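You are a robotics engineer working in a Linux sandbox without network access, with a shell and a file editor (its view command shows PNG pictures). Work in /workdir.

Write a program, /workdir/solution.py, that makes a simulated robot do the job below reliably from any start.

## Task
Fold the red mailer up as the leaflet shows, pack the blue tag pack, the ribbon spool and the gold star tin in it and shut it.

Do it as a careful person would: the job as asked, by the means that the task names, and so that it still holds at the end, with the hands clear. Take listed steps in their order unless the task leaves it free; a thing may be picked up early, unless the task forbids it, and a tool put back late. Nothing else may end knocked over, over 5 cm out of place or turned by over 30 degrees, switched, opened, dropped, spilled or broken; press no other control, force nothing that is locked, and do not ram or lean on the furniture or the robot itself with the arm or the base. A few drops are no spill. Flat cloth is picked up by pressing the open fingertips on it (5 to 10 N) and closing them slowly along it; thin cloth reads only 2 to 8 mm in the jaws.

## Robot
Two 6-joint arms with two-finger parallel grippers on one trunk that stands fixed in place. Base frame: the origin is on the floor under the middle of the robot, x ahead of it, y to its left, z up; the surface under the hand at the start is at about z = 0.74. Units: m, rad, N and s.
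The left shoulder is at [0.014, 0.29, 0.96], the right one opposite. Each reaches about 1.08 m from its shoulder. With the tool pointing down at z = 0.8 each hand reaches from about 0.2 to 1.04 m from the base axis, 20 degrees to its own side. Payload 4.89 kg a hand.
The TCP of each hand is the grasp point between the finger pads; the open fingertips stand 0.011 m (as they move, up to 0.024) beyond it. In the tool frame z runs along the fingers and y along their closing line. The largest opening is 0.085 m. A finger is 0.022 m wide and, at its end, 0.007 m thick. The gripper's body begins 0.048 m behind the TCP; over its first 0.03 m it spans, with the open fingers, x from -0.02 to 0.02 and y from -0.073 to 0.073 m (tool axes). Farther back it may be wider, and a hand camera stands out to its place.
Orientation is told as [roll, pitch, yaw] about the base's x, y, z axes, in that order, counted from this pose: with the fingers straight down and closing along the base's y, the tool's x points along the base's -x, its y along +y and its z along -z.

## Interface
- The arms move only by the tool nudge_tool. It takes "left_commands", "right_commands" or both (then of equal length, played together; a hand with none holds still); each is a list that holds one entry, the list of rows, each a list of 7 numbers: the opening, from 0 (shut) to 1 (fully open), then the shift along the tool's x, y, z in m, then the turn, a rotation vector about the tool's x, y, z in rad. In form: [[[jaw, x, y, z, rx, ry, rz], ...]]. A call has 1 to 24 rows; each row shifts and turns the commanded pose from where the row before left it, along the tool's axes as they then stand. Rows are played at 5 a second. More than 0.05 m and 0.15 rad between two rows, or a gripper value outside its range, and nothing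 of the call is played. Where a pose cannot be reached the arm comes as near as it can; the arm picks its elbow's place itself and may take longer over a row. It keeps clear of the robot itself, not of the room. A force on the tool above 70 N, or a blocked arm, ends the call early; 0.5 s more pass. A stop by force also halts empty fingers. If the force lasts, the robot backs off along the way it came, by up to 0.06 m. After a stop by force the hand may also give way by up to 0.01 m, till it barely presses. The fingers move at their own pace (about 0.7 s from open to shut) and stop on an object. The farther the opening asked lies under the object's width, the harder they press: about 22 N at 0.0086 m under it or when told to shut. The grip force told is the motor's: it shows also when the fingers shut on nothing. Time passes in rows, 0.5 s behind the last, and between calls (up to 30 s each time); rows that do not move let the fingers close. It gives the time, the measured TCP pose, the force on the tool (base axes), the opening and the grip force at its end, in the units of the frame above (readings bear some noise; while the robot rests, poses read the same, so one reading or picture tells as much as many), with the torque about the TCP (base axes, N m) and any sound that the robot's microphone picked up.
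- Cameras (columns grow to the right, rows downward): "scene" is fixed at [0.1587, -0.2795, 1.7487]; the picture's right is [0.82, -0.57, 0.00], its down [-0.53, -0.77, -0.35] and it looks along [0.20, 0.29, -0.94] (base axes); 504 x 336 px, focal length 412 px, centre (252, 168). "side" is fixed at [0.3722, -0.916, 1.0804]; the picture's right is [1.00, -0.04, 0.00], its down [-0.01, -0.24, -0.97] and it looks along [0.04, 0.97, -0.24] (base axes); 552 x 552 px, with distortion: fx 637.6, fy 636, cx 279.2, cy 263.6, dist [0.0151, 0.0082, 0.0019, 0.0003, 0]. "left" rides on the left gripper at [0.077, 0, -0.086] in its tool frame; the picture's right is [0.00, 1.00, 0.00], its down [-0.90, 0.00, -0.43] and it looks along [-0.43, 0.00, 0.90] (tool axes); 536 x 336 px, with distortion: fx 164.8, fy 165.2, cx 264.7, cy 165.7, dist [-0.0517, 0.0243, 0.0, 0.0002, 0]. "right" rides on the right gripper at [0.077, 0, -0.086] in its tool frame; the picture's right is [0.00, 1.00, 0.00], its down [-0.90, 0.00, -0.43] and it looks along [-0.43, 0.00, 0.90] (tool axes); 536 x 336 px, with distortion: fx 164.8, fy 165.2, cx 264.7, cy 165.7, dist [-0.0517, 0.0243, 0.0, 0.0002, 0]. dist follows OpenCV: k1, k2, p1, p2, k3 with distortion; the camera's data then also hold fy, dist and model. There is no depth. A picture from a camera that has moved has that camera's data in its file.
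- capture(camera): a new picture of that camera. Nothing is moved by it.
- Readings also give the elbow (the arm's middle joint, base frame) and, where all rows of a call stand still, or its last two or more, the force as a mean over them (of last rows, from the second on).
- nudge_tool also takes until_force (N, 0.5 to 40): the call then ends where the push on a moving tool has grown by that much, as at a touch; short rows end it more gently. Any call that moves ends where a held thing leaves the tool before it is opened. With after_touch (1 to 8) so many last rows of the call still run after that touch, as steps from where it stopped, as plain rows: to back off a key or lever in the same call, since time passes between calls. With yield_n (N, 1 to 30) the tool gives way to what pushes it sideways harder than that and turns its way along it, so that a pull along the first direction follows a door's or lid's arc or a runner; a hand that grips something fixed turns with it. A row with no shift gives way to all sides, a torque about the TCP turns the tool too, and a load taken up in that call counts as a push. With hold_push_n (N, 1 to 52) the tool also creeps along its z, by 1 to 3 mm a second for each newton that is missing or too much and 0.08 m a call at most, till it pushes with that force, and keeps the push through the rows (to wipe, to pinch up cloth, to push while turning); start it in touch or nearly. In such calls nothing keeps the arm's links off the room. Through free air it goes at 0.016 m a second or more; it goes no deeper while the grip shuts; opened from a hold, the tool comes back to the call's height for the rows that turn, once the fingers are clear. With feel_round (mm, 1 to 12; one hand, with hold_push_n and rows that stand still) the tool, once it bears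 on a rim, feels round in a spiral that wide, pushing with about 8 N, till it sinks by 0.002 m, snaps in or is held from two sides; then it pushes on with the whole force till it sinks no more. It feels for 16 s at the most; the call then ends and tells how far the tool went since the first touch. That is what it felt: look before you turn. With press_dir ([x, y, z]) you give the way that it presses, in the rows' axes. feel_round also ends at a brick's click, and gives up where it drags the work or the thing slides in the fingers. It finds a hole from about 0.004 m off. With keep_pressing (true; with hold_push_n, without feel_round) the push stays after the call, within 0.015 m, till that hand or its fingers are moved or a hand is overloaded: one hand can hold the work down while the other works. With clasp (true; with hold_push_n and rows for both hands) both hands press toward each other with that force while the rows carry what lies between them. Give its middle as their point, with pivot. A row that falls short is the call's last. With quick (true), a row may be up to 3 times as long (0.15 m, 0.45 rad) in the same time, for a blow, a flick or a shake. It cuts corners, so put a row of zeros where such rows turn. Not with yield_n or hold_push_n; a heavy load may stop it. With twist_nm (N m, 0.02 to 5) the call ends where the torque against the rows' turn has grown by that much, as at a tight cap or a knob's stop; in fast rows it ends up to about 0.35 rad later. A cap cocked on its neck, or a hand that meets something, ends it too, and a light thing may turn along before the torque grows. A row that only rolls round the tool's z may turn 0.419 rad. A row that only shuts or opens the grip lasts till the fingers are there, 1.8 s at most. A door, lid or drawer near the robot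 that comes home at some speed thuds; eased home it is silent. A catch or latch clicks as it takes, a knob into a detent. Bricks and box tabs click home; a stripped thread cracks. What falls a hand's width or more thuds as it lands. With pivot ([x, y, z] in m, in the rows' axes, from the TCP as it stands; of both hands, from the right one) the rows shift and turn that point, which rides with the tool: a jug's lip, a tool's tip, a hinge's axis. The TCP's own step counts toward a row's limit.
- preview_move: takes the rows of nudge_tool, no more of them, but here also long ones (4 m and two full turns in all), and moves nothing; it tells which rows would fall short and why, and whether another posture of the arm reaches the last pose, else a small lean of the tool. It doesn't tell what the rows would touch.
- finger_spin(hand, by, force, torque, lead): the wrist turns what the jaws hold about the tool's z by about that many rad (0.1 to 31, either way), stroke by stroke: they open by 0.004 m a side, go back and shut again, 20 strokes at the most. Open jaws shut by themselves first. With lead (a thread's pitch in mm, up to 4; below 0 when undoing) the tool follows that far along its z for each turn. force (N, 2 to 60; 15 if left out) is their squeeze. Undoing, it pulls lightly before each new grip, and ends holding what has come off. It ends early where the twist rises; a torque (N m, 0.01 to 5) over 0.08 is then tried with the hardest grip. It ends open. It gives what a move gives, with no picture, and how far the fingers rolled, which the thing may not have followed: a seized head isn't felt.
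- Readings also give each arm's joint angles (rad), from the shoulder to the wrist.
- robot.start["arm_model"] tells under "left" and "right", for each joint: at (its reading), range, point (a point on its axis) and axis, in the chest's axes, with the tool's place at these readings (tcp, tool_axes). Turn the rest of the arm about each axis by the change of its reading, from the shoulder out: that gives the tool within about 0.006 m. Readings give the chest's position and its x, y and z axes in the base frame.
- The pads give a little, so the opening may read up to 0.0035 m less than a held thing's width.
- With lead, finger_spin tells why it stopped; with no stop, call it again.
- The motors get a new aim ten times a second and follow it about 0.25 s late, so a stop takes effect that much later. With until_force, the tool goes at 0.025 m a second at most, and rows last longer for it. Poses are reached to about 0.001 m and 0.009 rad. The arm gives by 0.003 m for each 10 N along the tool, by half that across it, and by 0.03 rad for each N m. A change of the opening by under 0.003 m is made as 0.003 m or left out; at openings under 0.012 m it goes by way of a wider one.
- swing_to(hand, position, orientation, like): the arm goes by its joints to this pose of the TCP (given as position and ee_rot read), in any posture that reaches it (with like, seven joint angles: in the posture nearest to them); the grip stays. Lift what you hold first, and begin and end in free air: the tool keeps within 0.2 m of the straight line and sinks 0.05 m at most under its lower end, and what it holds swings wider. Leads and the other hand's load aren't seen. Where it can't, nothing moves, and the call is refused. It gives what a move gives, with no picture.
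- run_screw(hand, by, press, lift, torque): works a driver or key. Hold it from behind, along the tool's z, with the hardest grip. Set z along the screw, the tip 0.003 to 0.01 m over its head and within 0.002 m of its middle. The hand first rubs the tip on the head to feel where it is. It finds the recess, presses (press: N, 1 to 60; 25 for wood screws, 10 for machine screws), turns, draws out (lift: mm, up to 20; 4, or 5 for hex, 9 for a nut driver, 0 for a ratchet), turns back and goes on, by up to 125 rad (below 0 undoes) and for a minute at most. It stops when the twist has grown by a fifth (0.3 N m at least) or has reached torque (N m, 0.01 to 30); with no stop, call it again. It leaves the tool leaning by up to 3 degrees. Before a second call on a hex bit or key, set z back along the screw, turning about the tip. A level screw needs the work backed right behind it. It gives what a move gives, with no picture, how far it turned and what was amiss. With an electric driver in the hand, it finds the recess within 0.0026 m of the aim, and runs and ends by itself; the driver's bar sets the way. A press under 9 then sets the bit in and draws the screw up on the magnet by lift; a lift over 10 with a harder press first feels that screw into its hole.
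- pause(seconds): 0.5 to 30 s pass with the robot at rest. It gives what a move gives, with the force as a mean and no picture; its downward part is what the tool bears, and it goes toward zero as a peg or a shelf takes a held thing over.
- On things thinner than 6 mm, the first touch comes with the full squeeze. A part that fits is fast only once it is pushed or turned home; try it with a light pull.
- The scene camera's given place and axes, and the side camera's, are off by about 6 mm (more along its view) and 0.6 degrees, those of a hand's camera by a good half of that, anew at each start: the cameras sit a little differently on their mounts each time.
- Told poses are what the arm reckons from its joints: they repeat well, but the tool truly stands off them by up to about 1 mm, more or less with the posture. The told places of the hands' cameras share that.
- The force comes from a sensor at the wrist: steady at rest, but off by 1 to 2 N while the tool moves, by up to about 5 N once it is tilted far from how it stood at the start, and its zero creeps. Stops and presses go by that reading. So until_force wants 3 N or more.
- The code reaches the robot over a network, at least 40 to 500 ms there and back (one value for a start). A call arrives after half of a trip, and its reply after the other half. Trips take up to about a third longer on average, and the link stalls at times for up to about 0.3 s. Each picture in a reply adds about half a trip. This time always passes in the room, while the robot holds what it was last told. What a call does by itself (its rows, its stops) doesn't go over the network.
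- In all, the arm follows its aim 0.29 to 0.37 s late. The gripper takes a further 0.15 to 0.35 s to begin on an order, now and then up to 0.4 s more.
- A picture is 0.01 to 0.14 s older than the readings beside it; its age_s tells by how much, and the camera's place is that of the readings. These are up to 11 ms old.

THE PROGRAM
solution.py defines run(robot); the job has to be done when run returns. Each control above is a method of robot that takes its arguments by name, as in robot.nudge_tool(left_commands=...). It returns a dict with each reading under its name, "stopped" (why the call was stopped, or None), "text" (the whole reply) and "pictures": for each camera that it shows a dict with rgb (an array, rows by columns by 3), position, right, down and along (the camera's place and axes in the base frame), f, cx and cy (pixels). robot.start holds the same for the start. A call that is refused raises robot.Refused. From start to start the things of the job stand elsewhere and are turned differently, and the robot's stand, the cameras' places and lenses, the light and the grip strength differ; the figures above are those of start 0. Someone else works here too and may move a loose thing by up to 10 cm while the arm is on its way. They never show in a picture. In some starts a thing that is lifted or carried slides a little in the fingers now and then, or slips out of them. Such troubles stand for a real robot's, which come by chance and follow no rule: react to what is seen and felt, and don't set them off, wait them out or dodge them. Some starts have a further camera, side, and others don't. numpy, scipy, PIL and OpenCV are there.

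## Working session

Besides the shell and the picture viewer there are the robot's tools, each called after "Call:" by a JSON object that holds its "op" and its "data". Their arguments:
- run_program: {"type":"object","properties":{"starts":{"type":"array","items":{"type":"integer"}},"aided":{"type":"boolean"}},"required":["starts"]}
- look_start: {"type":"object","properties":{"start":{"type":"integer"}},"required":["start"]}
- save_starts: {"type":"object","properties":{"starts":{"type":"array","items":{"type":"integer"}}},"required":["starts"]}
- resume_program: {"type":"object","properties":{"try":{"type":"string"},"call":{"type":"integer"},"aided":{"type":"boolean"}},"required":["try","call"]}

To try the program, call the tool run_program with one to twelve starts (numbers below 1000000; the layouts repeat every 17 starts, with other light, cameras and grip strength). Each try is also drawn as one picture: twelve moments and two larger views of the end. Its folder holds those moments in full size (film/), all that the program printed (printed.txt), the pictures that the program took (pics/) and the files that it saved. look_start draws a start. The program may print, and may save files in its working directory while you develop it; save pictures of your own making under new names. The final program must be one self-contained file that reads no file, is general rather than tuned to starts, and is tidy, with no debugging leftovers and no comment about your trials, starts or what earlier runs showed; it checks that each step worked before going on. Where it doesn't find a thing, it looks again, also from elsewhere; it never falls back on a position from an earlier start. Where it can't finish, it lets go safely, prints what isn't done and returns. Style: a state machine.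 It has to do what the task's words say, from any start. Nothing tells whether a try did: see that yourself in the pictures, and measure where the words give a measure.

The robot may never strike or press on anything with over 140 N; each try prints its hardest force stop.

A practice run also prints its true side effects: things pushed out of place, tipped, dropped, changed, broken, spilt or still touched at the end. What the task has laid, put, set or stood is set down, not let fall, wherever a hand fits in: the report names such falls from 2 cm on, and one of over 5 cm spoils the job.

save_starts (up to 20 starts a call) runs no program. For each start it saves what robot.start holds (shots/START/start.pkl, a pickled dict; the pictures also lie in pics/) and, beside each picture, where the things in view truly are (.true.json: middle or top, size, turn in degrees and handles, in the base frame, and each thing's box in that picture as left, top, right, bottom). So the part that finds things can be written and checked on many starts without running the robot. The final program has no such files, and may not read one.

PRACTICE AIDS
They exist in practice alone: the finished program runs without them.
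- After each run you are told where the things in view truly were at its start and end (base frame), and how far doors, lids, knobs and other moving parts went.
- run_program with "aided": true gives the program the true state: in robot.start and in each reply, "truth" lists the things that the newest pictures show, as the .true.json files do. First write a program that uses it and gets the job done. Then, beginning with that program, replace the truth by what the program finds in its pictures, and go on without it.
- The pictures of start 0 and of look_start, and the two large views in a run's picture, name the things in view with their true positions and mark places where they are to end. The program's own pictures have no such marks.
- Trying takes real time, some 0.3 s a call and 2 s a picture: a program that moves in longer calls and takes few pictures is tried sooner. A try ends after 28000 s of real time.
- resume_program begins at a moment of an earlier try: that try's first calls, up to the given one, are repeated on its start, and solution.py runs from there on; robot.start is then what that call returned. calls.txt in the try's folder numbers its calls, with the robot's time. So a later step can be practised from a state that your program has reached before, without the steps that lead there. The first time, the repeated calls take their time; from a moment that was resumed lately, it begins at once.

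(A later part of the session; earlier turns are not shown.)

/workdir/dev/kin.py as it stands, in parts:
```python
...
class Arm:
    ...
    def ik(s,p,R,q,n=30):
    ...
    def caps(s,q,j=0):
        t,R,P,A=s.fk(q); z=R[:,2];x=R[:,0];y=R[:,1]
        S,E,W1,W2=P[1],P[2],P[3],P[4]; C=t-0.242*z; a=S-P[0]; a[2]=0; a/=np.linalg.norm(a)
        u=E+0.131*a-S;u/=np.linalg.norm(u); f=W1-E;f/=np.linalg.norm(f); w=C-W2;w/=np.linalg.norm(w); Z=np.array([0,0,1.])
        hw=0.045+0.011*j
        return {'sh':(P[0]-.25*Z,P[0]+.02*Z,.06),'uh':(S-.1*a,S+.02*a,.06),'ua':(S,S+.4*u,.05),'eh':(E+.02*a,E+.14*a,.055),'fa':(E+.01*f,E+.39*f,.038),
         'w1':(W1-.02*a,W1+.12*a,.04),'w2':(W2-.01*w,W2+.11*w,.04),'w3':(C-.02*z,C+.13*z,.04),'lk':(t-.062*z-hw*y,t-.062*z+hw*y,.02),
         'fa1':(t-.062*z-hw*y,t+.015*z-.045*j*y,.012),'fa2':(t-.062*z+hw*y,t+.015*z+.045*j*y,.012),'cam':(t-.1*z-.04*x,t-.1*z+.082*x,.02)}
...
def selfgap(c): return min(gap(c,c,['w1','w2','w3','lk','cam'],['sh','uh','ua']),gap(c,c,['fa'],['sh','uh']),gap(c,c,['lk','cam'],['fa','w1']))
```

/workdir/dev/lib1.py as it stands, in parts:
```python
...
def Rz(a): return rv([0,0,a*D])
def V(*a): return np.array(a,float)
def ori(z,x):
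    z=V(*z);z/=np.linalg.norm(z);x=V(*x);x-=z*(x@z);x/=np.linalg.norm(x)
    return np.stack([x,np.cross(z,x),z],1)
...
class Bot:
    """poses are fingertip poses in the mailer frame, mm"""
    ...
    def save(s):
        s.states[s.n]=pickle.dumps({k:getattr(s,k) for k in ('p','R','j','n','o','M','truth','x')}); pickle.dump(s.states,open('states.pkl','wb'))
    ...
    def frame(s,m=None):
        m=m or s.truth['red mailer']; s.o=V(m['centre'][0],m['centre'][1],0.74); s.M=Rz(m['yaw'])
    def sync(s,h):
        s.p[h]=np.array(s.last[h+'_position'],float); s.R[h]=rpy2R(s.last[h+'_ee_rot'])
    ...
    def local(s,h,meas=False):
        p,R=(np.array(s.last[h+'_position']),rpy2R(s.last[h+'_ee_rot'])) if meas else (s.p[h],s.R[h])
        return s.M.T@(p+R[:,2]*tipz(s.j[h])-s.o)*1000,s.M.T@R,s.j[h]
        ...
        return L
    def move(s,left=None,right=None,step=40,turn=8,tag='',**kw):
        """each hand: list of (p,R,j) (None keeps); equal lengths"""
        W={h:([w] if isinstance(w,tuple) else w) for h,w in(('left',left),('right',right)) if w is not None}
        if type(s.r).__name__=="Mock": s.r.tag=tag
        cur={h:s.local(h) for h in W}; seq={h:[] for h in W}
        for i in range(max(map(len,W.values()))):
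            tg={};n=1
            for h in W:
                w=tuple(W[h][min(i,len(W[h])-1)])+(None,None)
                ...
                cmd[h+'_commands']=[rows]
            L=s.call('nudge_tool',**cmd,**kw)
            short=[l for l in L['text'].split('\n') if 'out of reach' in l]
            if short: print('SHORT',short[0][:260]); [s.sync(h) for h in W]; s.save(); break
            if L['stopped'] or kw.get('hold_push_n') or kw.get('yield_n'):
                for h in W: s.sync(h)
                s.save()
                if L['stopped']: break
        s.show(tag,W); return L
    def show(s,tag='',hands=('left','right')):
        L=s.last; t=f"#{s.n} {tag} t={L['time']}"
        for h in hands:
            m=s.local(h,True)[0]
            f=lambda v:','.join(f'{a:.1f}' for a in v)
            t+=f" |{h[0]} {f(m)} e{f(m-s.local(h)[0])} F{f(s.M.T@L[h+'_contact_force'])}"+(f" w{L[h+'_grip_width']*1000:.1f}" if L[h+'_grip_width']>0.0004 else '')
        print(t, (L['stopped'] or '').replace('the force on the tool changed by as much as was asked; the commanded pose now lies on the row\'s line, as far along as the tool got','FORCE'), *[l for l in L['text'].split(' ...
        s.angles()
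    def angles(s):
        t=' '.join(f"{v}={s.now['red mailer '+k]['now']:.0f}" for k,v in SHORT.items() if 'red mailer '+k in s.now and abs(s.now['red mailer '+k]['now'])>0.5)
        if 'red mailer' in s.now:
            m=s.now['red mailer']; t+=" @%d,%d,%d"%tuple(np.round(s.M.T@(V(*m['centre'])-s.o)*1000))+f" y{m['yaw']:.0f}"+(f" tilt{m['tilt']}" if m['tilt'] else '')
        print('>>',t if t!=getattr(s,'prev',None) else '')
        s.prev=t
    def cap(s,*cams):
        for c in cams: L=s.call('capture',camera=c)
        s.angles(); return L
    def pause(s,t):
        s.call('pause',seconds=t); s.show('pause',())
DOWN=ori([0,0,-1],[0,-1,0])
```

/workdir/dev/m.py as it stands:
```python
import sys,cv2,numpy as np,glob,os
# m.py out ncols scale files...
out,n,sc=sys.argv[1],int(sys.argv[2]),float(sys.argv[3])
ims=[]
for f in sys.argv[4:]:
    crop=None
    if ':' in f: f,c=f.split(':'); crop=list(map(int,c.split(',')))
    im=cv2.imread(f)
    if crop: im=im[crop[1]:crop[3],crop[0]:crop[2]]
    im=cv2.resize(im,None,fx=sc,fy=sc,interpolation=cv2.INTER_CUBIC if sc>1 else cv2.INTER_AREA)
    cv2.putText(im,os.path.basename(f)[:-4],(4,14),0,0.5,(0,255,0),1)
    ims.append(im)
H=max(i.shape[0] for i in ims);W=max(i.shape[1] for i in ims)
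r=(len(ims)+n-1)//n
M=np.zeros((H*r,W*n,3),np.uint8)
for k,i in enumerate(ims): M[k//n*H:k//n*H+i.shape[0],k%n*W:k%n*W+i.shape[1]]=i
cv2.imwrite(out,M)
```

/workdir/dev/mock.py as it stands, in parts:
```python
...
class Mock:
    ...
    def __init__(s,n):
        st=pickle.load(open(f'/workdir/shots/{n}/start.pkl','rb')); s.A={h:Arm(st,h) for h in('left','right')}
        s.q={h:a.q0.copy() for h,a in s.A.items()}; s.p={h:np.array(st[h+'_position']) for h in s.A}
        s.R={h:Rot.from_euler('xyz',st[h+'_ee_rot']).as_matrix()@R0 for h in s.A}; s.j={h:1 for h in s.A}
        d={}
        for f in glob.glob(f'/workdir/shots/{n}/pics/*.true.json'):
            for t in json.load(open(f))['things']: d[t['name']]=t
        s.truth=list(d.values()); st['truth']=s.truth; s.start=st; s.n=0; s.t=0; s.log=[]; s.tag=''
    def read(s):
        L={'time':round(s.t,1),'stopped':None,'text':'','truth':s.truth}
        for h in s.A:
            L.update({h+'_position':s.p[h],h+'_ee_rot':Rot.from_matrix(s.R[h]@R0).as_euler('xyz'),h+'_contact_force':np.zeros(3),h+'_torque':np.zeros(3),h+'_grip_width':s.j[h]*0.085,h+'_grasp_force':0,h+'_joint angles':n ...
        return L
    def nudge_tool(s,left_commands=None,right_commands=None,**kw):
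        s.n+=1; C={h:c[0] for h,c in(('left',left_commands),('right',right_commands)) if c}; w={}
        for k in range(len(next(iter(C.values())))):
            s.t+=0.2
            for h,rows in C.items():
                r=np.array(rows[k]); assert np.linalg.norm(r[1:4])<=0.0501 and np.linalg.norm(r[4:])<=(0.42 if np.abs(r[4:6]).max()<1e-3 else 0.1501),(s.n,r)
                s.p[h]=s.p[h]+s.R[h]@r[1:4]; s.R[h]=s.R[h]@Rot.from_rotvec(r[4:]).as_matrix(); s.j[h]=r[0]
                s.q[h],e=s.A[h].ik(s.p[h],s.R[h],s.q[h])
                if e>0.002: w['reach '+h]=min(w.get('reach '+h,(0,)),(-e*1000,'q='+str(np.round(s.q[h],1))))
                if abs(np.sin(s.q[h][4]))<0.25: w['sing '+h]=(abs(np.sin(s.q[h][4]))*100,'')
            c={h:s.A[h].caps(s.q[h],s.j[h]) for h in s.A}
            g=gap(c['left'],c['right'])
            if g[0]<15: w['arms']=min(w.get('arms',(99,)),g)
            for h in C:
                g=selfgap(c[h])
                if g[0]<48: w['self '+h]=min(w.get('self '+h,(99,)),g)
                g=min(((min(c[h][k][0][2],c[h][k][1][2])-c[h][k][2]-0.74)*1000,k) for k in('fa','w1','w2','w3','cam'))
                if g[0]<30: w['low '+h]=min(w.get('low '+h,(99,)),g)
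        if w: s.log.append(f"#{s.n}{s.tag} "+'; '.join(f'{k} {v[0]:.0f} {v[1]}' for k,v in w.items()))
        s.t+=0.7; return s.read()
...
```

Call:
{"op": "run_program", "data": {"starts": [7], "aided": true}}

```text
start 7: the program ran to its end; ended at 34 s after 69 calls; force stops 0; side effects: none; picture: runs/020_start7/film.png
truly, at the start (base frame, m): red mailer middle [0.394, 0.166, 0.741], turned -89.0 degrees; blue tag pack middle [0.52, -0.183, 0.756], turned -85.0 degrees; red mailer inside top [0.398, 0.166, 0.743], turned -89.0 degrees; ribbon spool middle [0.341, -0.2, 0.756], turned -85.0 degrees; gold star tin middle [0.43, -0.191, 0.756], turned -85.0 degrees; red mailer left lid wing middle [0.588, 0.278, 0.741], turned to 0.0 degrees (shut 90.0, open 0.0); red mailer tuck flap middle [0.682, 0.17, 0.741], turned to -0.0 degrees (shut 90.0, open 0.0); red mailer lid middle [0.589, 0.169, 0.741], turned to -0.0 degrees (shut 90.0, open 0.0); red mailer left back ear middle [0.49, 0.285, 0.741], turned to 0.0 degrees (shut 90.0, open 0.0); red mailer back wall middle [0.493, 0.168, 0.741], turned to -0.0 degrees (shut 90.0, open 0.0); mailer leaflet middle [0.909, 0.187, 0.873], turned -91.0 degrees; red mailer right lid wing middle [0.59, 0.059, 0.741], turned to 0.0 degrees (shut 90.0, open 0.0); red mailer right back ear middle [0.493, 0.05, 0.741], turned to 0.0 degrees (shut 90.0, open 0.0); red mailer left outer wall middle [0.393, 0.296, 0.741], turned to 0.0 degrees (shut 90.0, open 0.0); red mailer left wall top middle [0.392, 0.336, 0.741], turned to 0.0 degrees (shut 90.0, open 0.0); red mailer left inner wall middle [0.392, 0.375, 0.741], turned to 0.0 degrees (shut 90.0, open 0.0)
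truly, at the end (base frame, m): red mailer middle [0.398, 0.166, 0.742], turned -89.0 degrees; blue tag pack middle [0.52, -0.183, 0.756], turned -85.0 degrees; red mailer inside top [0.402, 0.166, 0.743], turned -89.0 degrees; ribbon spool middle [0.341, -0.2, 0.756], turned -85.0 degrees; gold star tin middle [0.43, -0.191, 0.756], turned -85.0 degrees; red mailer back wall middle [0.496, 0.167, 0.742], turned to -0.0 degrees (shut 90.0, open 0.0); red mailer right outer wall middle [0.399, 0.036, 0.742], turned to 0.0 degrees (shut 90.0, open 0.0); red mailer front wall middle [0.3, 0.165, 0.742], turned to 0.1 degrees (shut 90.0, open 0.0); red mailer right inner wall middle [0.4, -0.043, 0.742], turned to -0.0 degrees (shut 90.0, open 0.0); red mailer right back ear middle [0.496, 0.05, 0.742], turned to 0.0 degrees (shut 90.0, open 0.0); red mailer right front ear middle [0.303, 0.048, 0.742], turned to 0.0 degrees (shut 90.0, open 0.0); red mailer right wall top middle [0.4, -0.004, 0.742], turned to -0.0 degrees (shut 90.0, open 0.0); red mailer left outer wall middle [0.396, 0.296, 0.742], turned to 0.0 degrees (shut 90.0, open 0.0); red mailer left back ear middle [0.493, 0.285, 0.742], turned to 0.0 degrees (shut 90.0, open 0.0); goods board middle [0.43, -0.191, 0.744], turned -85.0 degrees; red mailer left front ear middle [0.3, 0.283, 0.742], turned to 0.0 degrees (shut 90.0, open 0.0)
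truly, parts that move: red mailer left lid wing turns from 90 (shut) to 0 (open) degrees: 0 at the start, 0 to 0 on the way, 0 at the end; red mailer tuck flap turns from 90 (shut) to 0 (open) degrees: -0 at the start, -0 to -0 on the way, -0 at the end; red mailer lid turns from 90 (shut) to 0 (open) degrees: -0 at the start, -0 to -0 on the way, -0 at the end; red mailer left back ear turns from 90 (shut) to 0 (open) degrees: 0 at the start, 0 to 0 on the way, 0 at the end; red mailer back wall turns from 90 (shut) to 0 (open) degrees: -0 at the start, -0 to -0 on the way, -0 at the end; red mailer right lid wing turns from 90 (shut) to 0 (open) degrees: 0 at the start, 0 to 0 on the way, 0 at the end; red mailer right back ear turns from 90 (shut) to 0 (open) degrees: 0 at the start, 0 to 0 on the way, 0 at the end; red mailer left outer wall turns from 90 (shut) to 0 (open) degrees: 0 at the start, 0 to 0 on the way, 0 at the end
>>  @0,0,1 y-89
#3  t=7.2 |l 28.0,9.8,100.0 e0.0,-0.2,0.0 F0.2,0.1,0.0 |r 27.3,-150.4,60.6 e-0.7,-0.4,0.6 F0.1,0.1,0.4 w25.6  >> 
#4  t=8.8 |l 28.1,10.2,7.3 e0.1,0.2,0.3 F0.4,-0.3,0.6  >> 
#5 hold t=10.3 |l 28.3,10.3,6.7 e0.0,0.0,0.0 F-2.5,-7.9,32.1  >> 
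#6  t=11.4 |r 27.4,-129.1,8.8 e-0.6,-0.8,0.8 F-0.2,-0.2,0.5 w25.6  >> 
#7 table t=12.9 |r 28.0,-129.5,2.7 e0.0,0.0,0.0 F-0.3,0.0,1.2 w25.6 stopped in row 4 (right hand): FORCE >> 
#8 -2 t=14.2 |r 26.9,-123.4,2.5 e-1.1,-0.1,0.5 F-1.0,-1.8,2.4 w26.0  >> 
#9 2 t=15.6 |r 27.4,-120.6,2.6 e-0.6,-1.3,0.6 F1.1,-5.1,3.0 w26.4  >>  @0,1,1 y-89
#10 4 t=16.9 |r 27.5,-119.6,2.6 e-0.5,-2.3,0.6 F-1.0,-8.5,3.5 w26.8  >> 
#11 6 t=18.2 |r 27.3,-118.8,2.5 e-0.7,-3.5,0.5 F0.5,-10.0,3.7 w27.2  >>  @0,2,1 y-89
#12 8 t=19.8 |r 27.5,-117.2,2.7 e-0.5,-3.9,0.7 F-0.5,-13.5,3.9 w27.6  >>  @0,3,1 y-89
#13 10 t=21.1 |r 27.4,-115.6,2.7 e-0.6,-4.3,0.7 F0.3,-15.0,4.7 w27.6  >>  @0,4,1 y-89
#13  t=21.1 |l 28.7,12.8,6.6 e0.4,2.5,-0.1 F-2.2,1.4,28.2 |r 27.4,-115.6,2.7 e-0.6,-4.3,0.7 F0.3,-15.0,4.7 w27.6  >> 
#14  t=22.1 |r 27.9,-127.8,2.2 e-0.1,1.5,0.2 F0.0,1.1,2.3 w25.6  >> 
#15 10 t=24.4 |r 26.8,-115.8,12.7 e-1.2,-1.6,-1.5 F-2.0,-6.3,-1.6 w26.4  >> F=8 @0,4,1 y-89
#16 70 t=27.5 |r 27.5,-72.0,65.1 e-0.5,-0.5,0.0 F-0.8,-0.5,0.1 w25.6  >>  @0,4,1 y-89
#16  t=27.5 |l 28.7,12.8,6.6 e0.4,2.5,-0.1 F-2.0,0.7,29.0 |r 27.5,-72.0,65.1 e-0.5,-0.5,0.0 F-0.8,-0.5,0.1 w25.6  >> 
#17  t=28.6 |r 27.6,-129.0,90.1 e-0.4,0.3,0.1 F-0.5,-0.2,0.4 w25.6  >> 
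>> 
#19  t=30.7 |l 27.4,8.2,139.9 e-0.6,-1.8,-10.1 F0.1,0.1,0.0 |r 249.5,-100.2,148.7 e-0.5,-0.2,-1.3 F-1.1,-0.4,0.5 w25.6  >>  @0,0,2 y-89
```

```bash
cd /workdir
cat > tmp/t.py <<'EOF'
import sys,re; sys.path.insert(0,'dev')
from kin import *
st=pickle.load(open('shots/7/start.pkl','rb')); A=Arm(st,'left')
res=[]
for p0,Ra,P,RR,text,q in pickle.load(open('runs/020_start7/pv.pkl','rb')):
    m=re.search(r'row 1: (.*?); short by ([\d.]+) m and ([\d.]+) rad',text)
    f=1-float(m[2])/np.linalg.norm(P-p0) if m else 1
    q=np.array(q)[[0,1,3,4,5,6]]; w=Rot.from_matrix(Ra.T@RR).as_rotvec()
    for t in np.linspace(0,f,15): q,e=A.ik(p0+(P-p0)*t,Ra@Rot.from_rotvec(w*t).as_matrix(),q)
    c=A.caps(q); g=selfgap(c); C=c['w3'][0]
    res.append((m[1][:34] if m else 'ok',round(g[0]),g[1],np.round(q[:3],2).tolist(),round(1000*np.hypot(C[0]-.06,C[1]-.42)),round(e*1000)))
for r in sorted(res)[::2]: print(*r)
EOF
python3 tmp/t.py
```

```text
ok 21 cam-uh [-0.68, -0.37, 2.68] 274 0
ok 39 cam-uh [-0.98, -0.16, 2.74] 266 0
ok 46 cam-uh [0.35, -0.13, 2.65] 304 0
ok 59 lk-uh [-0.36, -0.42, 2.61] 283 0
the arm would meet the robot's bod 13 cam-uh [-0.63, -0.45, 2.71] 252 0
the arm would meet the robot's bod 17 cam-uh [-0.4, -0.72, 2.74] 217 0
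the arm would meet the robot's bod 20 cam-uh [-0.52, -0.24, 2.73] 270 0
the arm would meet the robot's bod 22 cam-uh [-0.68, -0.41, 2.62] 273 0
the arm would meet the robot's bod 25 cam-uh [-0.36, -0.61, 2.57] 253 0
the arm would meet the robot's bod 27 cam-uh [0.06, -0.75, 2.7] 217 0
the arm would meet the robot's bod 28 lk-uh [-0.37, -0.69, 2.6] 243 0
the arm would meet the robot's bod 40 cam-uh [-0.51, -0.24, 2.75] 269 0
the arm would meet the robot's bod 45 w2-ua [0.29, -0.02, 2.76] 284 0
the arm would meet the robot's bod 47 cam-uh [0.5, -0.58, 2.74] 241 0
the arm would meet the robot's bod 47 w2-ua [0.64, -0.29, 2.76] 263 0
the arm would meet the robot's bod 48 w1-sh [0.04, -0.49, 2.75] 245 0
the arm would meet the robot's bod 48 w1-sh [0.2, -0.45, 2.75] 243 0
the arm would meet the robot's bod 48 w1-sh [0.45, -0.44, 2.75] 255 0
the arm would meet the robot's bod 49 w1-sh [-0.09, -0.48, 2.75] 242 0
the arm would meet the robot's bod 49 w1-sh [-0.04, -0.44, 2.75] 251 0
the arm would meet the robot's bod 49 w1-sh [0.1, -0.48, 2.75] 245 0
the arm would meet the robot's bod 49 w1-sh [0.26, -0.5, 2.75] 244 0
the arm would meet the robot's bod 49 w1-sh [0.59, -0.4, 2.75] 254 0
the arm would meet the robot's bod 50 w1-sh [0.29, -0.56, 2.74] 238 0
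the arm would meet the robot's bod 50 w2-ua [-0.06, -0.18, 2.75] 276 0
```

```bash
cd /workdir
python3 - <<'EOF'
s=open('dev/mock.py').read()
s=s.replace("""                g=selfgap(c[h])
                if g[0]<48: w""","""                g=min(selfgap(c[h]),((2.74-s.q[h][2])*500,'elbow'))
                if g[0]<30: w""")
s=s.replace("s.truth=list(d.values());","s.truth=list(d.values()); s.d=d;")
open('dev/mock.py','w').write(s)
EOF
cat > dev/prim.py <<'EOF'
HAND={1:'right',-1:'left'}
Z=V(0,0,1)
def sn(a): return np.sin(a*D)
def cs(a): return np.cos(a*D)
def mir(s,v): return V(s*v[0],v[1],v[2])
def tool(s,z,x): return ori(mir(s,z),mir(s,x))
def lean(s,t,cam=(0,-1,0),ty=0): return tool(s,(-np.tan(t*D),-np.tan(ty*D),-1),cam)
def ang(b,n): return b.truth['red mailer '+n]['now']
def mv(b,h,w,**kw): return b.move(**{h:w},**kw)
def mock(b): return type(b.r).__name__=='Mock'
def look(b,*cams):
    b.cap(*(cams or ('side' if 'side' in b.r.start['pictures'] else 'scene',)))
    if not mock(b) and 'red mailer' in b.now: b.frame()
def hold(b,h,p,R,j=0,F=30,hi=16,z=3):
    low=z+3+7*np.sqrt(1-R[2,2]**2)
    mv(b,h,[((p[0],p[1],z+hi),R,j),((p[0],p[1],low),)],quiet=True)
    d=b.local(h)[1].T@V(0,0,-1)
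    mv(b,h,[((p[0],p[1],low),)]*4,hold_push_n=F,keep_pressing=True,press_dir=[float(v) for v in d],tag='hold')
def release(b,h,up=30):
    mv(b,h,[(b.local(h)[0]+Z*up,)],step=15,quiet=True); b.sync(h)
class Edge:
    def __init__(e,hinge,u,L,cam,tilt=10):
        e.h=V(*hinge)+Z*1.5; e.u=V(*u); e.L=L; e.R=ori(-e.u*sn(tilt)-Z*cs(tilt),cam); e.out=e.u*cs(tilt)-Z*sn(tilt)
    def at(e,a,r,off=0): return e.h+r*(e.u*cs(a)+Z*sn(a))+off*(e.u*sn(a)-Z*cs(a))
    def finger(e,p,j): return (p-e.out*j*42.5,e.R,j)
def crease(b,h,e,pre=10,top=58,tag=''):
    j=0.3; P=e.at(0,e.L+7)-Z*1.5
    mv(b,h,[e.finger(P+Z*30,j),e.finger(P+Z*6,j)],quiet=True)
    mv(b,h,[e.finger(P-Z*4,j)],step=3,until_force=3,tag='table')
    A=lambda:b.local(h)[0]+e.out*j*42.5
    z0=A()[2] if not mock(b) else 0.7
    P[2]=z0
    mv(b,h,[e.finger(P,j),e.finger(P-e.u*13,j)],step=3,until_force=3.5,tag='edge')
    L=(A()-e.h)@e.u if not mock(b) else e.L
    pt=lambda a,p,dz=0:e.finger(e.at(a,L-p)+Z*(z0-1.5+dz),j)
    mv(b,h,[pt(0,0,-1),pt(0,pre/2,-1),pt(0,pre,-1),pt(0,pre,-1)]+[pt(a,pre,-0.5) for a in (1,2.5,4.5,7,10,14,18,23,28,34,40,46,52,top)],tag=tag+' L%.1f'%L)
    mv(b,h,[pt(a,pre) for a in (50,40,32)]+[pt(30,-12)],quiet=True)
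def push_up(b,h,e,end=80,deep=22):
    j=0.5; pt=lambda a:e.finger(e.at(a,e.L,1.5)+e.R[:,2]*np.interp(a,[15,40,80],[10,12,deep]),j)
    mv(b,h,[e.finger(e.at(0,e.L+8)+Z*25,j),e.finger(e.at(0,e.L+8)+Z*5,j)]+[pt(a) for a in list(range(15,end,8))+[end]],tag='up')
def pinch(b,h,e,a=80,deep=22):
    p=e.at(a,e.L-deep)
    mv(b,h,[(p-e.out*(j*42.5-1.5),e.R,j) for j in (0.4,0.3,0.2,0.1)]+[(p,e.R,0)]*4,tag='pinch')
def carry(b,hands,o,yaw):
    M=Rz(yaw); T=b.M.T@M; t=b.M.T@(o-b.o)*1000; W={}
    for h in hands:
        p,R,j=b.local(h); dy=np.degrees(np.arctan2(T[1,0],T[0,0])); n=max(2,int(np.linalg.norm(t)/15+abs(dy)/4))
        W[h]=[(Rz(dy*k/n)@p+t*k/n,Rz(dy*k/n)@R) for k in range(1,n+1)]
    b.move(**W,tag='carry'); b.o,b.M=o,M; b.save()
def back_wall(b,s=-1):
    h,g=HAND[s],HAND[-s]; e=Edge((0,254.1,0),(0,1,0),66,(s,0,0)); HR=lean(-s,35)
    b.move(**{g:((0,185,120),HR,0),h:((s*40,300,150),e.R,0.3)},quiet=True)
    hold(b,g,(0,185),HR)
    crease(b,h,e,tag='tuck'); b.angles()
    push_up(b,h,e); pinch(b,h,e)
    release(b,g); mv(b,g,((0,20,30),),quiet=True); hold(b,g,(0,20),HR,F=20)
    def ch(a):
        f=80+a*60/138; d=V(0,cs(f),sn(f)); return (V(0,61.5+193.6*cs(a),1.5+193.6*sn(a))+44*d,ori(-d,(s,0,0)))
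    mv(b,h,[ch(a) for a in range(4,61,7)],tag='chain')
    m=b.o; tx=min(0.57,m[0]+0.17)
    carry(b,(h,g),V(tx,max(m[1],0.08)+0.03,0.74),-90)
    mv(b,h,[ch(a) for a in (50,40,32)],quiet=True)
    release(b,g); HS=lean(-s,25)
    mv(b,g,((-s*160,0,30),HS),quiet=True); hold(b,g,(-s*160,0),HS,F=35)
    mv(b,h,[ch(a) for a in list(range(40,131,7))+[134,138]],tag='over'); b.cap('side')
    b.pause(8)
    mv(b,h,[ch(a) for a in range(131,79,-8)],tag='back')
    p,R=ch(83); mv(b,h,[(p,R,0.5)]*3+[(p-R[:,2]*50,)],tag='free'); b.sync(h)
    release(b,g); look(b)
def front_wall(b,s=1):
    h,g=HAND[s],HAND[-s]; X=s*30; e=Edge((X,-61.5,0),(0,-1,0),72.4,(s,0,0)); HR=lean(-s,38)
    b.move(**{h:[((s*220,-40,150),),((s*200,-150,150),e.R,0.3)],g:[((-s*120,-40,300),),((-s*150,15,150),HR,0)]},quiet=True)
    b.move(**{g:((X,22,40),)},quiet=True)
    hold(b,g,(X,22),HR); mv(b,h,((X,-150,60),),quiet=True)
    crease(b,h,e,pre=11,tag='front'); push_up(b,h,e,end=88,deep=12)
    j=0.2; R=ori((0,sn(20),-cs(20)),(s,0,0)); out=V(0,-cs(20),-sn(20))
    pt=lambda a:(e.at(a,60,1.5)-out*j*42.5,R,j)
    mv(b,h,[pt(a) for a in (100,110,120,128,134,138)],tag='over'); b.cap('side'); b.pause(8)
    mv(b,h,[pt(a) for a in (125,110,95,80,68)]+[(pt(68)[0]+Z*50,)],tag='free')
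    release(b,g); look(b)
EOF
python3 - <<'EOF'
s=open('dev/lib1.py').read()
s=s.replace("tag='',**kw):","tag='',quiet=False,**kw):").replace("        s.show(tag,W); return L","        if not quiet or L['stopped']: s.show(tag,W)\n        return L")
s=s.replace("""(L['stopped'] or '').replace('the force on the tool changed by as much as was asked; the commanded pose now lies on the row\\'s line, as far along as the tool got','FORCE')""","""('TOUCH' if 'as much as was asked' in (L['stopped'] or '') else L['stopped'] or '')""")
open('dev/lib1.py','w').write(s)
EOF
cat > dev/e12.py <<'EOF'
def run(robot):
    b=Bot(robot); b.cap('side')
    back_wall(b); front_wall(b)
EOF
cat dev/lib1.py dev/prim.py dev/e12.py > solution.py; python3 dev/mock.py | cut -c1-260
```

```text
0 calls 46 t 96 #10up arms -2 fa1-lk | #11pinch arms 4 fa1-lk | #12 arms 9 lk-lk | #40up arms 10 lk-fa1 | #41over arms -5 lk-fa1 | #44free arms 5 lk-fa1 
1 calls 46 t 97 #10up arms -2 fa1-lk | #11pinch arms 4 fa1-lk | #12 arms 9 lk-lk | #40up arms 10 lk-fa1 | #41over arms -5 lk-fa1 | #44free arms 5 lk-fa1 
2 calls 46 t 95 #10up arms -2 fa1-lk | #11pinch arms 4 fa1-lk | #12 arms 9 lk-lk | #23over self left 15 elbow | #40up arms 10 lk-fa1 | #41over arms -5 lk-fa1 (+1)
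3 calls 46 t 97 #10up arms -2 fa1-lk | #11pinch arms 4 fa1-lk | #12 arms 9 lk-lk | #40up arms 10 lk-fa1 | #41over arms -5 lk-fa1 | #44free arms 5 lk-fa1 
4 calls 46 t 96 #10up arms -2 fa1-lk | #11pinch arms 4 fa1-lk | #12 arms 9 lk-lk | #23over self left -7 elbow | #26back self left 21 elbow | #40up arms 10 lk-fa1 (+2)
5 calls 46 t 94 #10up arms -2 fa1-lk | #11pinch arms 4 fa1-lk | #12 arms 9 lk-lk | #40up arms 10 lk-fa1 | #41over arms -5 lk-fa1 | #44free arms 5 lk-fa1 
6 calls 46 t 95 #10up arms -2 fa1-lk | #11pinch arms 4 fa1-lk | #12 arms 9 lk-lk | #40up arms 10 lk-fa1 | #41over arms -5 lk-fa1 | #44free arms 5 lk-fa1 
7 calls 46 t 95 #10up arms -2 fa1-lk | #11pinch arms 4 fa1-lk | #12 arms 9 lk-lk | #40up arms 10 lk-fa1 | #41over arms -5 lk-fa1 | #44free arms 5 lk-fa1 
8 calls 46 t 95 #10up arms -2 fa1-lk | #11pinch arms 4 fa1-lk | #12 arms 9 lk-lk | #40up arms 10 lk-fa1 | #41over arms -5 lk-fa1 | #44free arms 5 lk-fa1 
9 calls 46 t 94 #10up arms -2 fa1-lk | #11pinch arms 4 fa1-lk | #12 arms 9 lk-lk | #40up arms 10 lk-fa1 | #41over arms -5 lk-fa1 | #44free arms 5 lk-fa1 
10 calls 46 t 97 #10up arms -1 fa1-lk | #11pinch arms 4 fa1-lk | #12 arms 9 lk-lk | #40up arms 10 lk-fa1 | #41over arms -5 lk-fa1 | #44free arms 5 lk-fa1 
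11 calls 46 t 95 #10up arms -2 fa1-lk | #11pinch arms 4 fa1-lk | #12 arms 9 lk-lk | #40up arms 10 lk-fa1 | #41over arms -5 lk-fa1 | #44free arms 5 lk-fa1 
12 calls 46 t 95 #10up arms -2 fa1-lk | #11pinch arms 4 fa1-lk | #12 arms 9 lk-lk | #23over self left -34 elbow | #26back self left -4 elbow | #40up arms 10 lk-fa1 (+2)
13 calls 46 t 94 #10up arms -2 fa1-lk | #11pinch arms 4 fa1-lk | #12 arms 9 lk-lk | #23over self left 22 elbow | #40up arms 10 lk-fa1 | #41over arms -5 lk-fa1 (+1)
14 calls 46 t 94 #10up arms -2 fa1-lk | #11pinch arms 4 fa1-lk | #12 arms 9 lk-lk | #23over self left -42 elbow | #26back self left -0 elbow | #40up arms 10 lk-fa1 (+2)
15 calls 46 t 96 #10up arms -2 fa1-lk | #11pinch arms 4 fa1-lk | #12 arms 9 lk-lk | #23over self left -46 elbow | #26back self left -4 elbow | #40up arms 10 lk-fa1 (+2)
16 calls 46 t 97 #2 reach left -831 q=[ 0.3  2.   0.  -1.2  1.7 -1.5]; self left -31 cam-fa; low left -207 w3 | #5 reach left -864 q=[ 0.3  2.   0.  -1.2  1.9 -2. ]; self left -31 cam-fa; low left -159 w3 | #6table reach left -825 q=[ 0.3  2.   0.  -1.2  1.6 -
```

```bash
cd /workdir; python3 - <<'EOF'
s=open('dev/prim.py').read()
s=s.replace("e=Edge((0,254.1,0),(0,1,0),66,(s,0,0)); HR=lean(-s,35)","e=Edge((s*15,254.1,0),(0,1,0),66,(s,0,0)); HR=lean(-s,42)")
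s=s.replace("g:((0,185,120),HR,0)","g:((-s*20,185,120),HR,0)").replace("hold(b,g,(0,185),HR)","hold(b,g,(-s*20,185),HR)")
s=s.replace("release(b,g); mv(b,g,((0,20,30),),quiet=True); hold(b,g,(0,20),HR,F=20)","release(b,g); mv(b,g,((-s*20,20,30),),quiet=True); hold(b,g,(-s*20,20),HR,F=20)")
s=s.replace("f=80+a*60/138","f=80+a*48/138").replace("return (V(0,61.5+193.6","return (V(s*15,61.5+193.6")
s=s.replace("tx=min(0.57,m[0]+0.17)","tx=min(0.62,m[0]+0.18)")
s=s.replace("X=s*30; e=Edge((X,-61.5,0),(0,-1,0),72.4,(s,0,0)); HR=lean(-s,38)","X=s*0; e=Edge((s*35,-61.5,0),(0,-1,0),72.4,(s,0,0)); HR=lean(-s,40)").replace("mv(b,h,((X,-150,60),),quiet=True)","mv(b,h,((s*35,-150,60),),quiet=True)")
open('dev/prim.py','w').write(s)
EOF
cat dev/lib1.py dev/prim.py dev/e12.py > solution.py; python3 dev/mock.py 9 12 14 | cut -c1-260
```

```text
9 calls 46 t 94  
12 calls 46 t 95 #23over self left 10 elbow 
14 calls 46 t 94  
```

Call:
{"op": "run_program", "data": {"starts": [9], "aided": true}}

```text
start 9: the program ran to its end; ended at 97 s after 46 calls; force stops 0; side effects: none; picture: runs/021_start9/film.png
truly, at the start (base frame, m): red mailer middle [0.441, 0.099, 0.741], turned -81.0 degrees; blue tag pack middle [0.577, -0.21, 0.756], turned -80.0 degrees; red mailer inside top [0.445, 0.1, 0.743], turned -81.0 degrees; ribbon spool middle [0.399, -0.24, 0.756], turned -80.0 degrees; gold star tin middle [0.488, -0.225, 0.756], turned -80.0 degrees; red mailer back wall middle [0.538, 0.115, 0.741], turned to -0.0 degrees (shut 90.0, open 0.0); red mailer left back ear middle [0.518, 0.231, 0.741], turned to 0.0 degrees (shut 90.0, open 0.0); red mailer lid middle [0.633, 0.131, 0.741], turned to -0.0 degrees (shut 90.0, open 0.0); red mailer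 left lid wing middle [0.616, 0.239, 0.741], turned to 0.0 degrees (shut 90.0, open 0.0); red mailer left outer wall middle [0.42, 0.227, 0.741], turned to 0.0 degrees (shut 90.0, open 0.0); red mailer right back ear middle [0.556, -0.001, 0.741], turned to 0.0 degrees (shut 90.0, open 0.0); red mailer right lid wing middle [0.651, 0.023, 0.741], turned to 0.0 degrees (shut 90.0, open 0.0); red mailer left wall top middle [0.414, 0.267, 0.741], turned to 0.0 degrees (shut 90.0, open 0.0); goods board middle [0.488, -0.225, 0.744], turned -80.0 degrees; red mailer tuck flap middle [0.725, 0.146, 0.741], turned to -0.0 degrees (shut 90.0, open 0.0); red mailer right outer wall middle [0.463, -0.029, 0.741], turned to 0.0 degrees (shut 90.0, open 0.0)
truly, at the end (base frame, m): red mailer middle [0.624, 0.133, 0.741], turned -89.0 degrees; blue tag pack middle [0.577, -0.21, 0.756], turned -80.0 degrees; red mailer inside top [0.628, 0.133, 0.743], turned -89.0 degrees; ribbon spool middle [0.399, -0.24, 0.756], turned -80.0 degrees; gold star tin middle [0.488, -0.225, 0.756], turned -80.0 degrees; red mailer back wall middle [0.695, 0.134, 0.777], turned to 74.5 degrees (shut 90.0, open 0.0); red mailer front wall middle [0.555, 0.132, 0.777], turned to 78.6 degrees (shut 90.0, open 0.0); red mailer left back ear middle [0.694, 0.251, 0.775], turned to -0.6 degrees (shut 90.0, open 0.0); red mailer lid middle [0.72, 0.134, 0.87], turned to 1.1 degrees (shut 90.0, open 0.0); red mailer left outer wall middle [0.623, 0.263, 0.742], turned to 0.0 degrees (shut 90.0, open 0.0); red mailer right front ear middle [0.557, 0.015, 0.776], turned to 0.0 degrees (shut 90.0, open 0.0); red mailer left front ear middle [0.554, 0.25, 0.776], turned to 0.0 degrees (shut 90.0, open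 0.0); red mailer right back ear middle [0.697, 0.016, 0.775], turned to -0.7 degrees (shut 90.0, open 0.0); red mailer right outer wall middle [0.626, 0.003, 0.742], turned to 0.0 degrees (shut 90.0, open 0.0); red mailer left lid wing middle [0.719, 0.243, 0.87], turned to 0.0 degrees (shut 90.0, open 0.0); red mailer left wall top middle [0.622, 0.303, 0.742], turned to 0.0 degrees (shut 90.0, open 0.0)
truly, parts that move: red mailer back wall turns from 90 (shut) to 0 (open) degrees: -0 at the start, -0 to 134.7 on the way, 74.5 at the end; red mailer left back ear turns from 90 (shut) to 0 (open) degrees: 0 at the start, -0.6 to 0 on the way, -0.6 at the end; red mailer lid turns from 90 (shut) to 0 (open) degrees: -0 at the start, -0 to 9.1 on the way, 1.1 at the end; red mailer left lid wing turns from 90 (shut) to 0 (open) degrees: 0 at the start, 0 to 0 on the way, 0 at the end; red mailer left outer wall turns from 90 (shut) to 0 (open) degrees: 0 at the start, 0 to 0 on the way, 0 at the end; red mailer right back ear turns from 90 (shut) to 0 (open) degrees: 0 at the start, -0.8 to 0 on the way, -0.7 at the end; red mailer right lid wing turns from 90 (shut) to 0 (open) degrees: 0 at the start, -1.1 to 1.4 on the way, 1.4 at the end; red mailer left wall top turns from 90 (shut) to 0 (open) degrees: 0 at the start, 0 to 0 on the way, 0 at the end
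>>  @0,0,1 y-81
#4 hold t=6.2 |r 20.5,184.6,5.5 e0.0,0.0,0.0 F-0.2,-8.7,28.1  >>  @0,0,2 y-81
#6 table t=9.5 |l -15.0,313.7,2.3 e0.0,0.0,0.0 F-0.5,0.5,1.1 w25.3 TOUCH >>  @0,1,2 y-81
#7 edge t=11.2 |l -14.6,308.5,2.6 e0.0,0.0,0.0 F0.6,-0.2,1.9 w25.3 TOUCH >> 
#8 tuck L66.9 t=15.5 |l -15.7,277.5,56.6 e-0.7,5.8,6.5 F-2.1,12.5,11.9 w26.2  >> tuck=55 @1,0,2 y-80
>> tuck=25 @1,0,2 y-80
#10 up t=20.8 |l -14.7,243.6,48.5 e0.3,1.3,0.2 F-1.8,3.2,1.2 w43.5  >> tuck=78 @1,0,2 y-80
#11 pinch t=23.1 |l -14.7,261.7,44.5 e0.3,-0.0,-0.4 F0.9,-1.4,1.3 w3.2  >> tuck=79 @1,0,2 y-80
#15 hold t=28.3 |r 19.6,20.7,5.4 e0.0,0.0,0.0 F-0.9,-3.7,21.0  >> tuck=80 @-3,0,1 y-81
#16 chain t=30.8 |l -14.5,150.2,210.8 e0.5,0.2,-1.6 F-2.1,0.1,-3.9 w2.9  >> B=54 lid=9 tuck=37 @-3,1,1 y-81
#17 carry t=34.4 |l 7.3,332.9,209.6 e0.3,0.9,-2.8 F-0.6,-1.9,-5.5 w2.9 |r 21.3,199.1,5.6 e0.3,0.2,0.1 F0.3,-2.0,17.3  >> B=55 lid=6 tuck=39 @-6,180,1 y-90
#22 hold t=40.6 |r 160.4,0.1,3.1 e0.0,0.0,0.0 F1.3,-7.7,31.1  >> B=30 lid=3 tuck=58 @-3,1,2 y-90
#23 over t=44.3 |l -15.0,-108.6,164.7 e-0.0,0.9,-1.0 F-1.0,2.3,-0.2 w2.9  >> B=135 lid=6 tuck=-12 Rw=-1 RBe=-1 Rt=1 @-3,1,2 y-90
>> 
#25 pause t=52.9  >> 
#26 back t=55.0 |l -15.0,71.5,235.3 e-0.0,0.7,-0.0 F-1.8,0.1,2.1 w2.9  >> B=81 lid=4 tuck=24 Rw=1 RBe=-1 Rt=1 @-3,1,2 y-90
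#27 free t=56.6 |l -14.4,55.5,281.6 e0.6,0.8,-1.0 F-0.5,0.6,-1.1 w42.9  >> B=75 lid=1 tuck=12 Rw=1 RBe=-1 Rt=1 @-3,1,2 y-90
>> B=75 lid=1 tuck=12 Rw=1 RBe=-1 @-3,1,1 y-90
#33 hold t=67.7 |l 0.8,22.2,4.7 e0.0,0.0,0.0 F-0.1,-6.2,28.5  >> B=75 lid=1 Rw=1 RBe=-1 LBe=-1 @0,0,1 y-90
#36 table t=72.6 |r 35.0,-128.7,2.8 e0.0,0.0,0.0 F-0.2,-0.1,0.5 w24.0 TOUCH >> B=75 lid=1 RBe=-1 LBe=-1 @0,0,1 y-90
#37 edge t=73.9 |r 35.0,-125.9,2.7 e0.0,0.0,0.0 F0.4,1.1,0.7 w24.0 TOUCH >> 
#38 front L77.0 t=78.2 |r 35.0,-87.0,61.7 e0.0,-3.1,3.4 F2.7,-9.9,8.0 w25.3  >> F=54 B=75 lid=1 RBe=-1 LBe=-1 @-1,3,1 y-89
#40 up t=82.9 |r 34.5,-43.5,66.6 e-0.5,-0.9,0.9 F-0.1,-3.4,1.6 w43.2  >> F=85 B=75 lid=1 RBe=-1 LBe=-1 @-1,3,1 y-89
#41 over t=85.0 |r 34.3,-9.4,47.2 e-0.7,0.5,1.6 F-0.8,-1.1,2.8 w17.6  >> F=134 B=75 lid=1 Rw=1 RBe=-1 LBe=-1 @-1,3,1 y-89
>> 
#43 pause t=93.6  >> 
#44 free t=95.7 |r 34.5,-77.1,109.8 e-0.5,0.2,0.4 F-0.3,-0.3,-0.5 w17.3  >> F=79 B=75 lid=1 RBe=-1 LBe=-1 @-1,3,1 y-89
>> F=79 B=74 lid=1 RBe=-1 LBe=-1 @-1,3,1 y-89
```

```bash
cd /workdir
ls runs/021_start9/pics | grep png; python3 dev/m.py tmp/a.png 3 0.8 $(ls runs/021_start9/pics/*side.png | tail -4 | sed -n '1p;3p;4p')
```

```text
000_left.png
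000_right.png
000_scene.png
000_side.png
001_side.png
031_side.png
037_side.png
054_side.png
059_side.png
```

View /workdir/tmp/a.png

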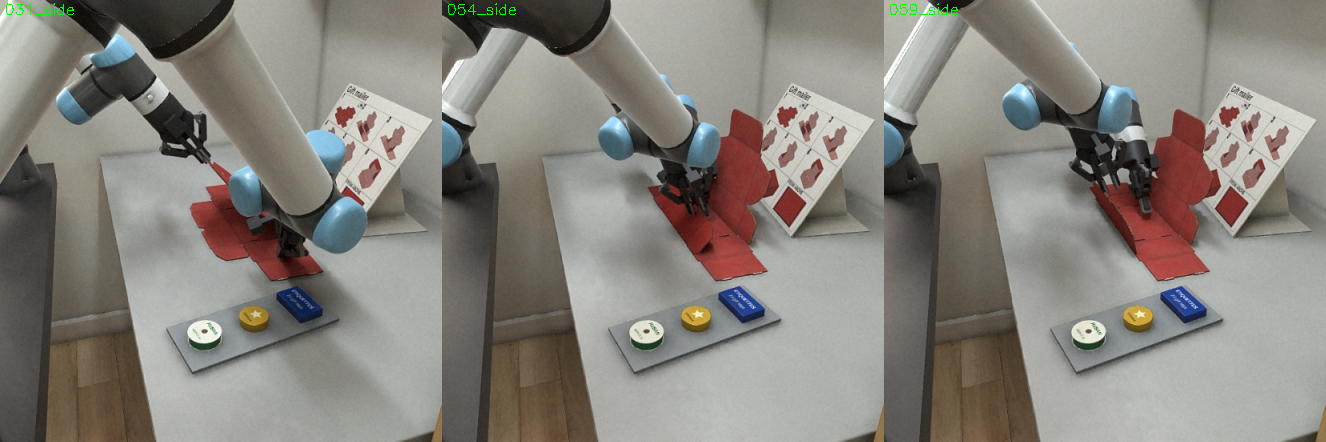

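```bash
cd /workdir; cat >> dev/prim.py <<'EOF'
def hold_in(b,s,F=30):
    """hand of side s presses the floor inside the box"""
    g=HAND[s]; R=lean(s,6,cam=(1,0,0)); p=b.local(g)[0]
    mv(b,g,[((p[0],p[1],max(p[2],125)),),((s*42,-4,125),R,0),((s*42,-4,40),)],quiet=True); hold(b,g,(s*42,-4),R,F=F)
def ear(b,s,f,top=152,wait=6):
    """f=+1 back, -1 front"""
    h=HAND[s]; R=lean(s,47)
    def pt(t,gap=0):
        w=np.interp(t,[0,60,150],[82,82,70]); up=V(0,f*cs(w),sn(w)); inn=V(0,-f*sn(w),cs(w)); X=V(s,0,0)
        n=X*sn(t)-inn*cs(t)
        return (V(s*89.9,f*61.5,1.5)+15*up+42*(X*cs(t)+inn*sn(t))+n*(1.5+11*abs(n[1])+3*abs(n[0])+gap),R,0)
    mv(b,h,[(pt(0,12)[0]+V(s*45,0,12),R,0),pt(0,12)]+[pt(t) for t in range(0,91,15)],tag='ear90')
    mv(b,h,[pt(t) for t in (105,120,135,145,top)],tag='ear'); b.pause(wait)
    mv(b,h,[pt(t) for t in (135,115,95,75)]+[(pt(75)[0]+V(s*65,0,15),)],tag='free')
def ears(b,s):
    h=HAND[s]; p=b.local(h)[0]
    mv(b,h,[((p[0],p[1],max(p[2],125)),),((s*200,-10,125),lean(s,47),0),((s*190,70,45),)],quiet=True)
    hold_in(b,-s)
    ear(b,s,1); mv(b,h,((s*180,-40,40),),quiet=True); ear(b,s,-1); b.cap('side')
def side(b,s):
    h=HAND[s]; e=Edge((s*173.7,0,0),(s,0,0),69.6,(0,-1,0)); p=b.local(h)[0]
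    mv(b,h,[((s*230,p[1],100),e.R,0.3)],quiet=True)
    crease(b,h,e,pre=9,tag='inner'); push_up(b,h,e); pinch(b,h,e)
    X=V(s,0,0)
    def ch(a):
        f=80+a/9; d=X*cs(f)+Z*sn(f); return (X*93.5+Z*1.5+80.5*(X*cs(a)+Z*sn(a))+47.6*d,ori(-d,(0,-1,0)))
    mv(b,h,[ch(a) for a in list(range(6,91,7))],tag='outer'); b.cap('side')
    R=DOWN; A=lambda x,z,j:(X*(x-j*42.5)+Z*z,R,j)
    mv(b,h,[A(95,129,0.35)]*3+[A(91-45*sn(r)+1.5*cs(r),80+45*cs(r)+1.5*sn(r),0.35) for r in (15,30,45)],tag='r45')
    mv(b,h,[A(91-45*sn(r)+1.5*cs(r),80+45*cs(r)+1.5*sn(r),0.25) for r in (60,72)]+[A(58,88,0.25)],tag='r80'); b.cap('side')
    AB=lambda xa,xb,z:(X*(xa+xb)/2+Z*z,R,(xa-xb)/85)
    mv(b,h,[AB(58+k*11,37,88) for k in (1,2,3,4,4,4)],tag='span')
    mv(b,h,[AB(102,37,80),AB(100,39,72),AB(97,42,64),AB(96,48,56)],tag='r120'); b.cap('side')
    mv(b,h,[AB(95.5,56,49),AB(95.5,66,44),AB(95.5,76,41),AB(95.5,76,41)],tag='r165')
    mv(b,h,[(X*90+Z*40,R,j) for j in (0.12,0.08,0.04,0,0,0,0)],tag='shut'); b.cap('side')
    mv(b,h,[(X*88+Z*40,R,0.35)]*4+[(X*88+Z*120,)],tag='free'); b.cap('side')
EOF
cat > dev/e13.py <<'EOF'
def run(robot):
    if type(robot).__name__=='Mock':
        b=Bot(robot); back_wall(b); front_wall(b)
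    else: b=Bot(robot,(21,46))
    mv(b,'left',((0,10,125),),quiet=True)
    ears(b,1); release(b,'left',110); look(b)
    ears(b,-1)
    side(b,-1)
EOF
cat dev/lib1.py dev/prim.py dev/e13.py > solution.py; python3 dev/mock.py 9 12 14 | cut -c1-360
```

```text
9 calls 97 t 205 #87r45 arms -1 lk-w3 | #88r80 arms -9 lk-w3 | #90span arms 1 fa1-cam | #91r120 arms -5 lk-cam | #93r165 arms 1 lk-cam 
12 calls 97 t 205 #22over self left 10 elbow | #87r45 arms -1 lk-w3 | #88r80 arms -9 lk-w3 | #90span arms 1 fa1-cam | #91r120 arms -5 lk-cam | #93r165 arms 1 lk-cam 
14 calls 97 t 205 #87r45 arms -1 lk-w3 | #88r80 arms -9 lk-w3 | #90span arms 1 fa1-cam | #91r120 arms -5 lk-cam | #93r165 arms 1 lk-cam 
```

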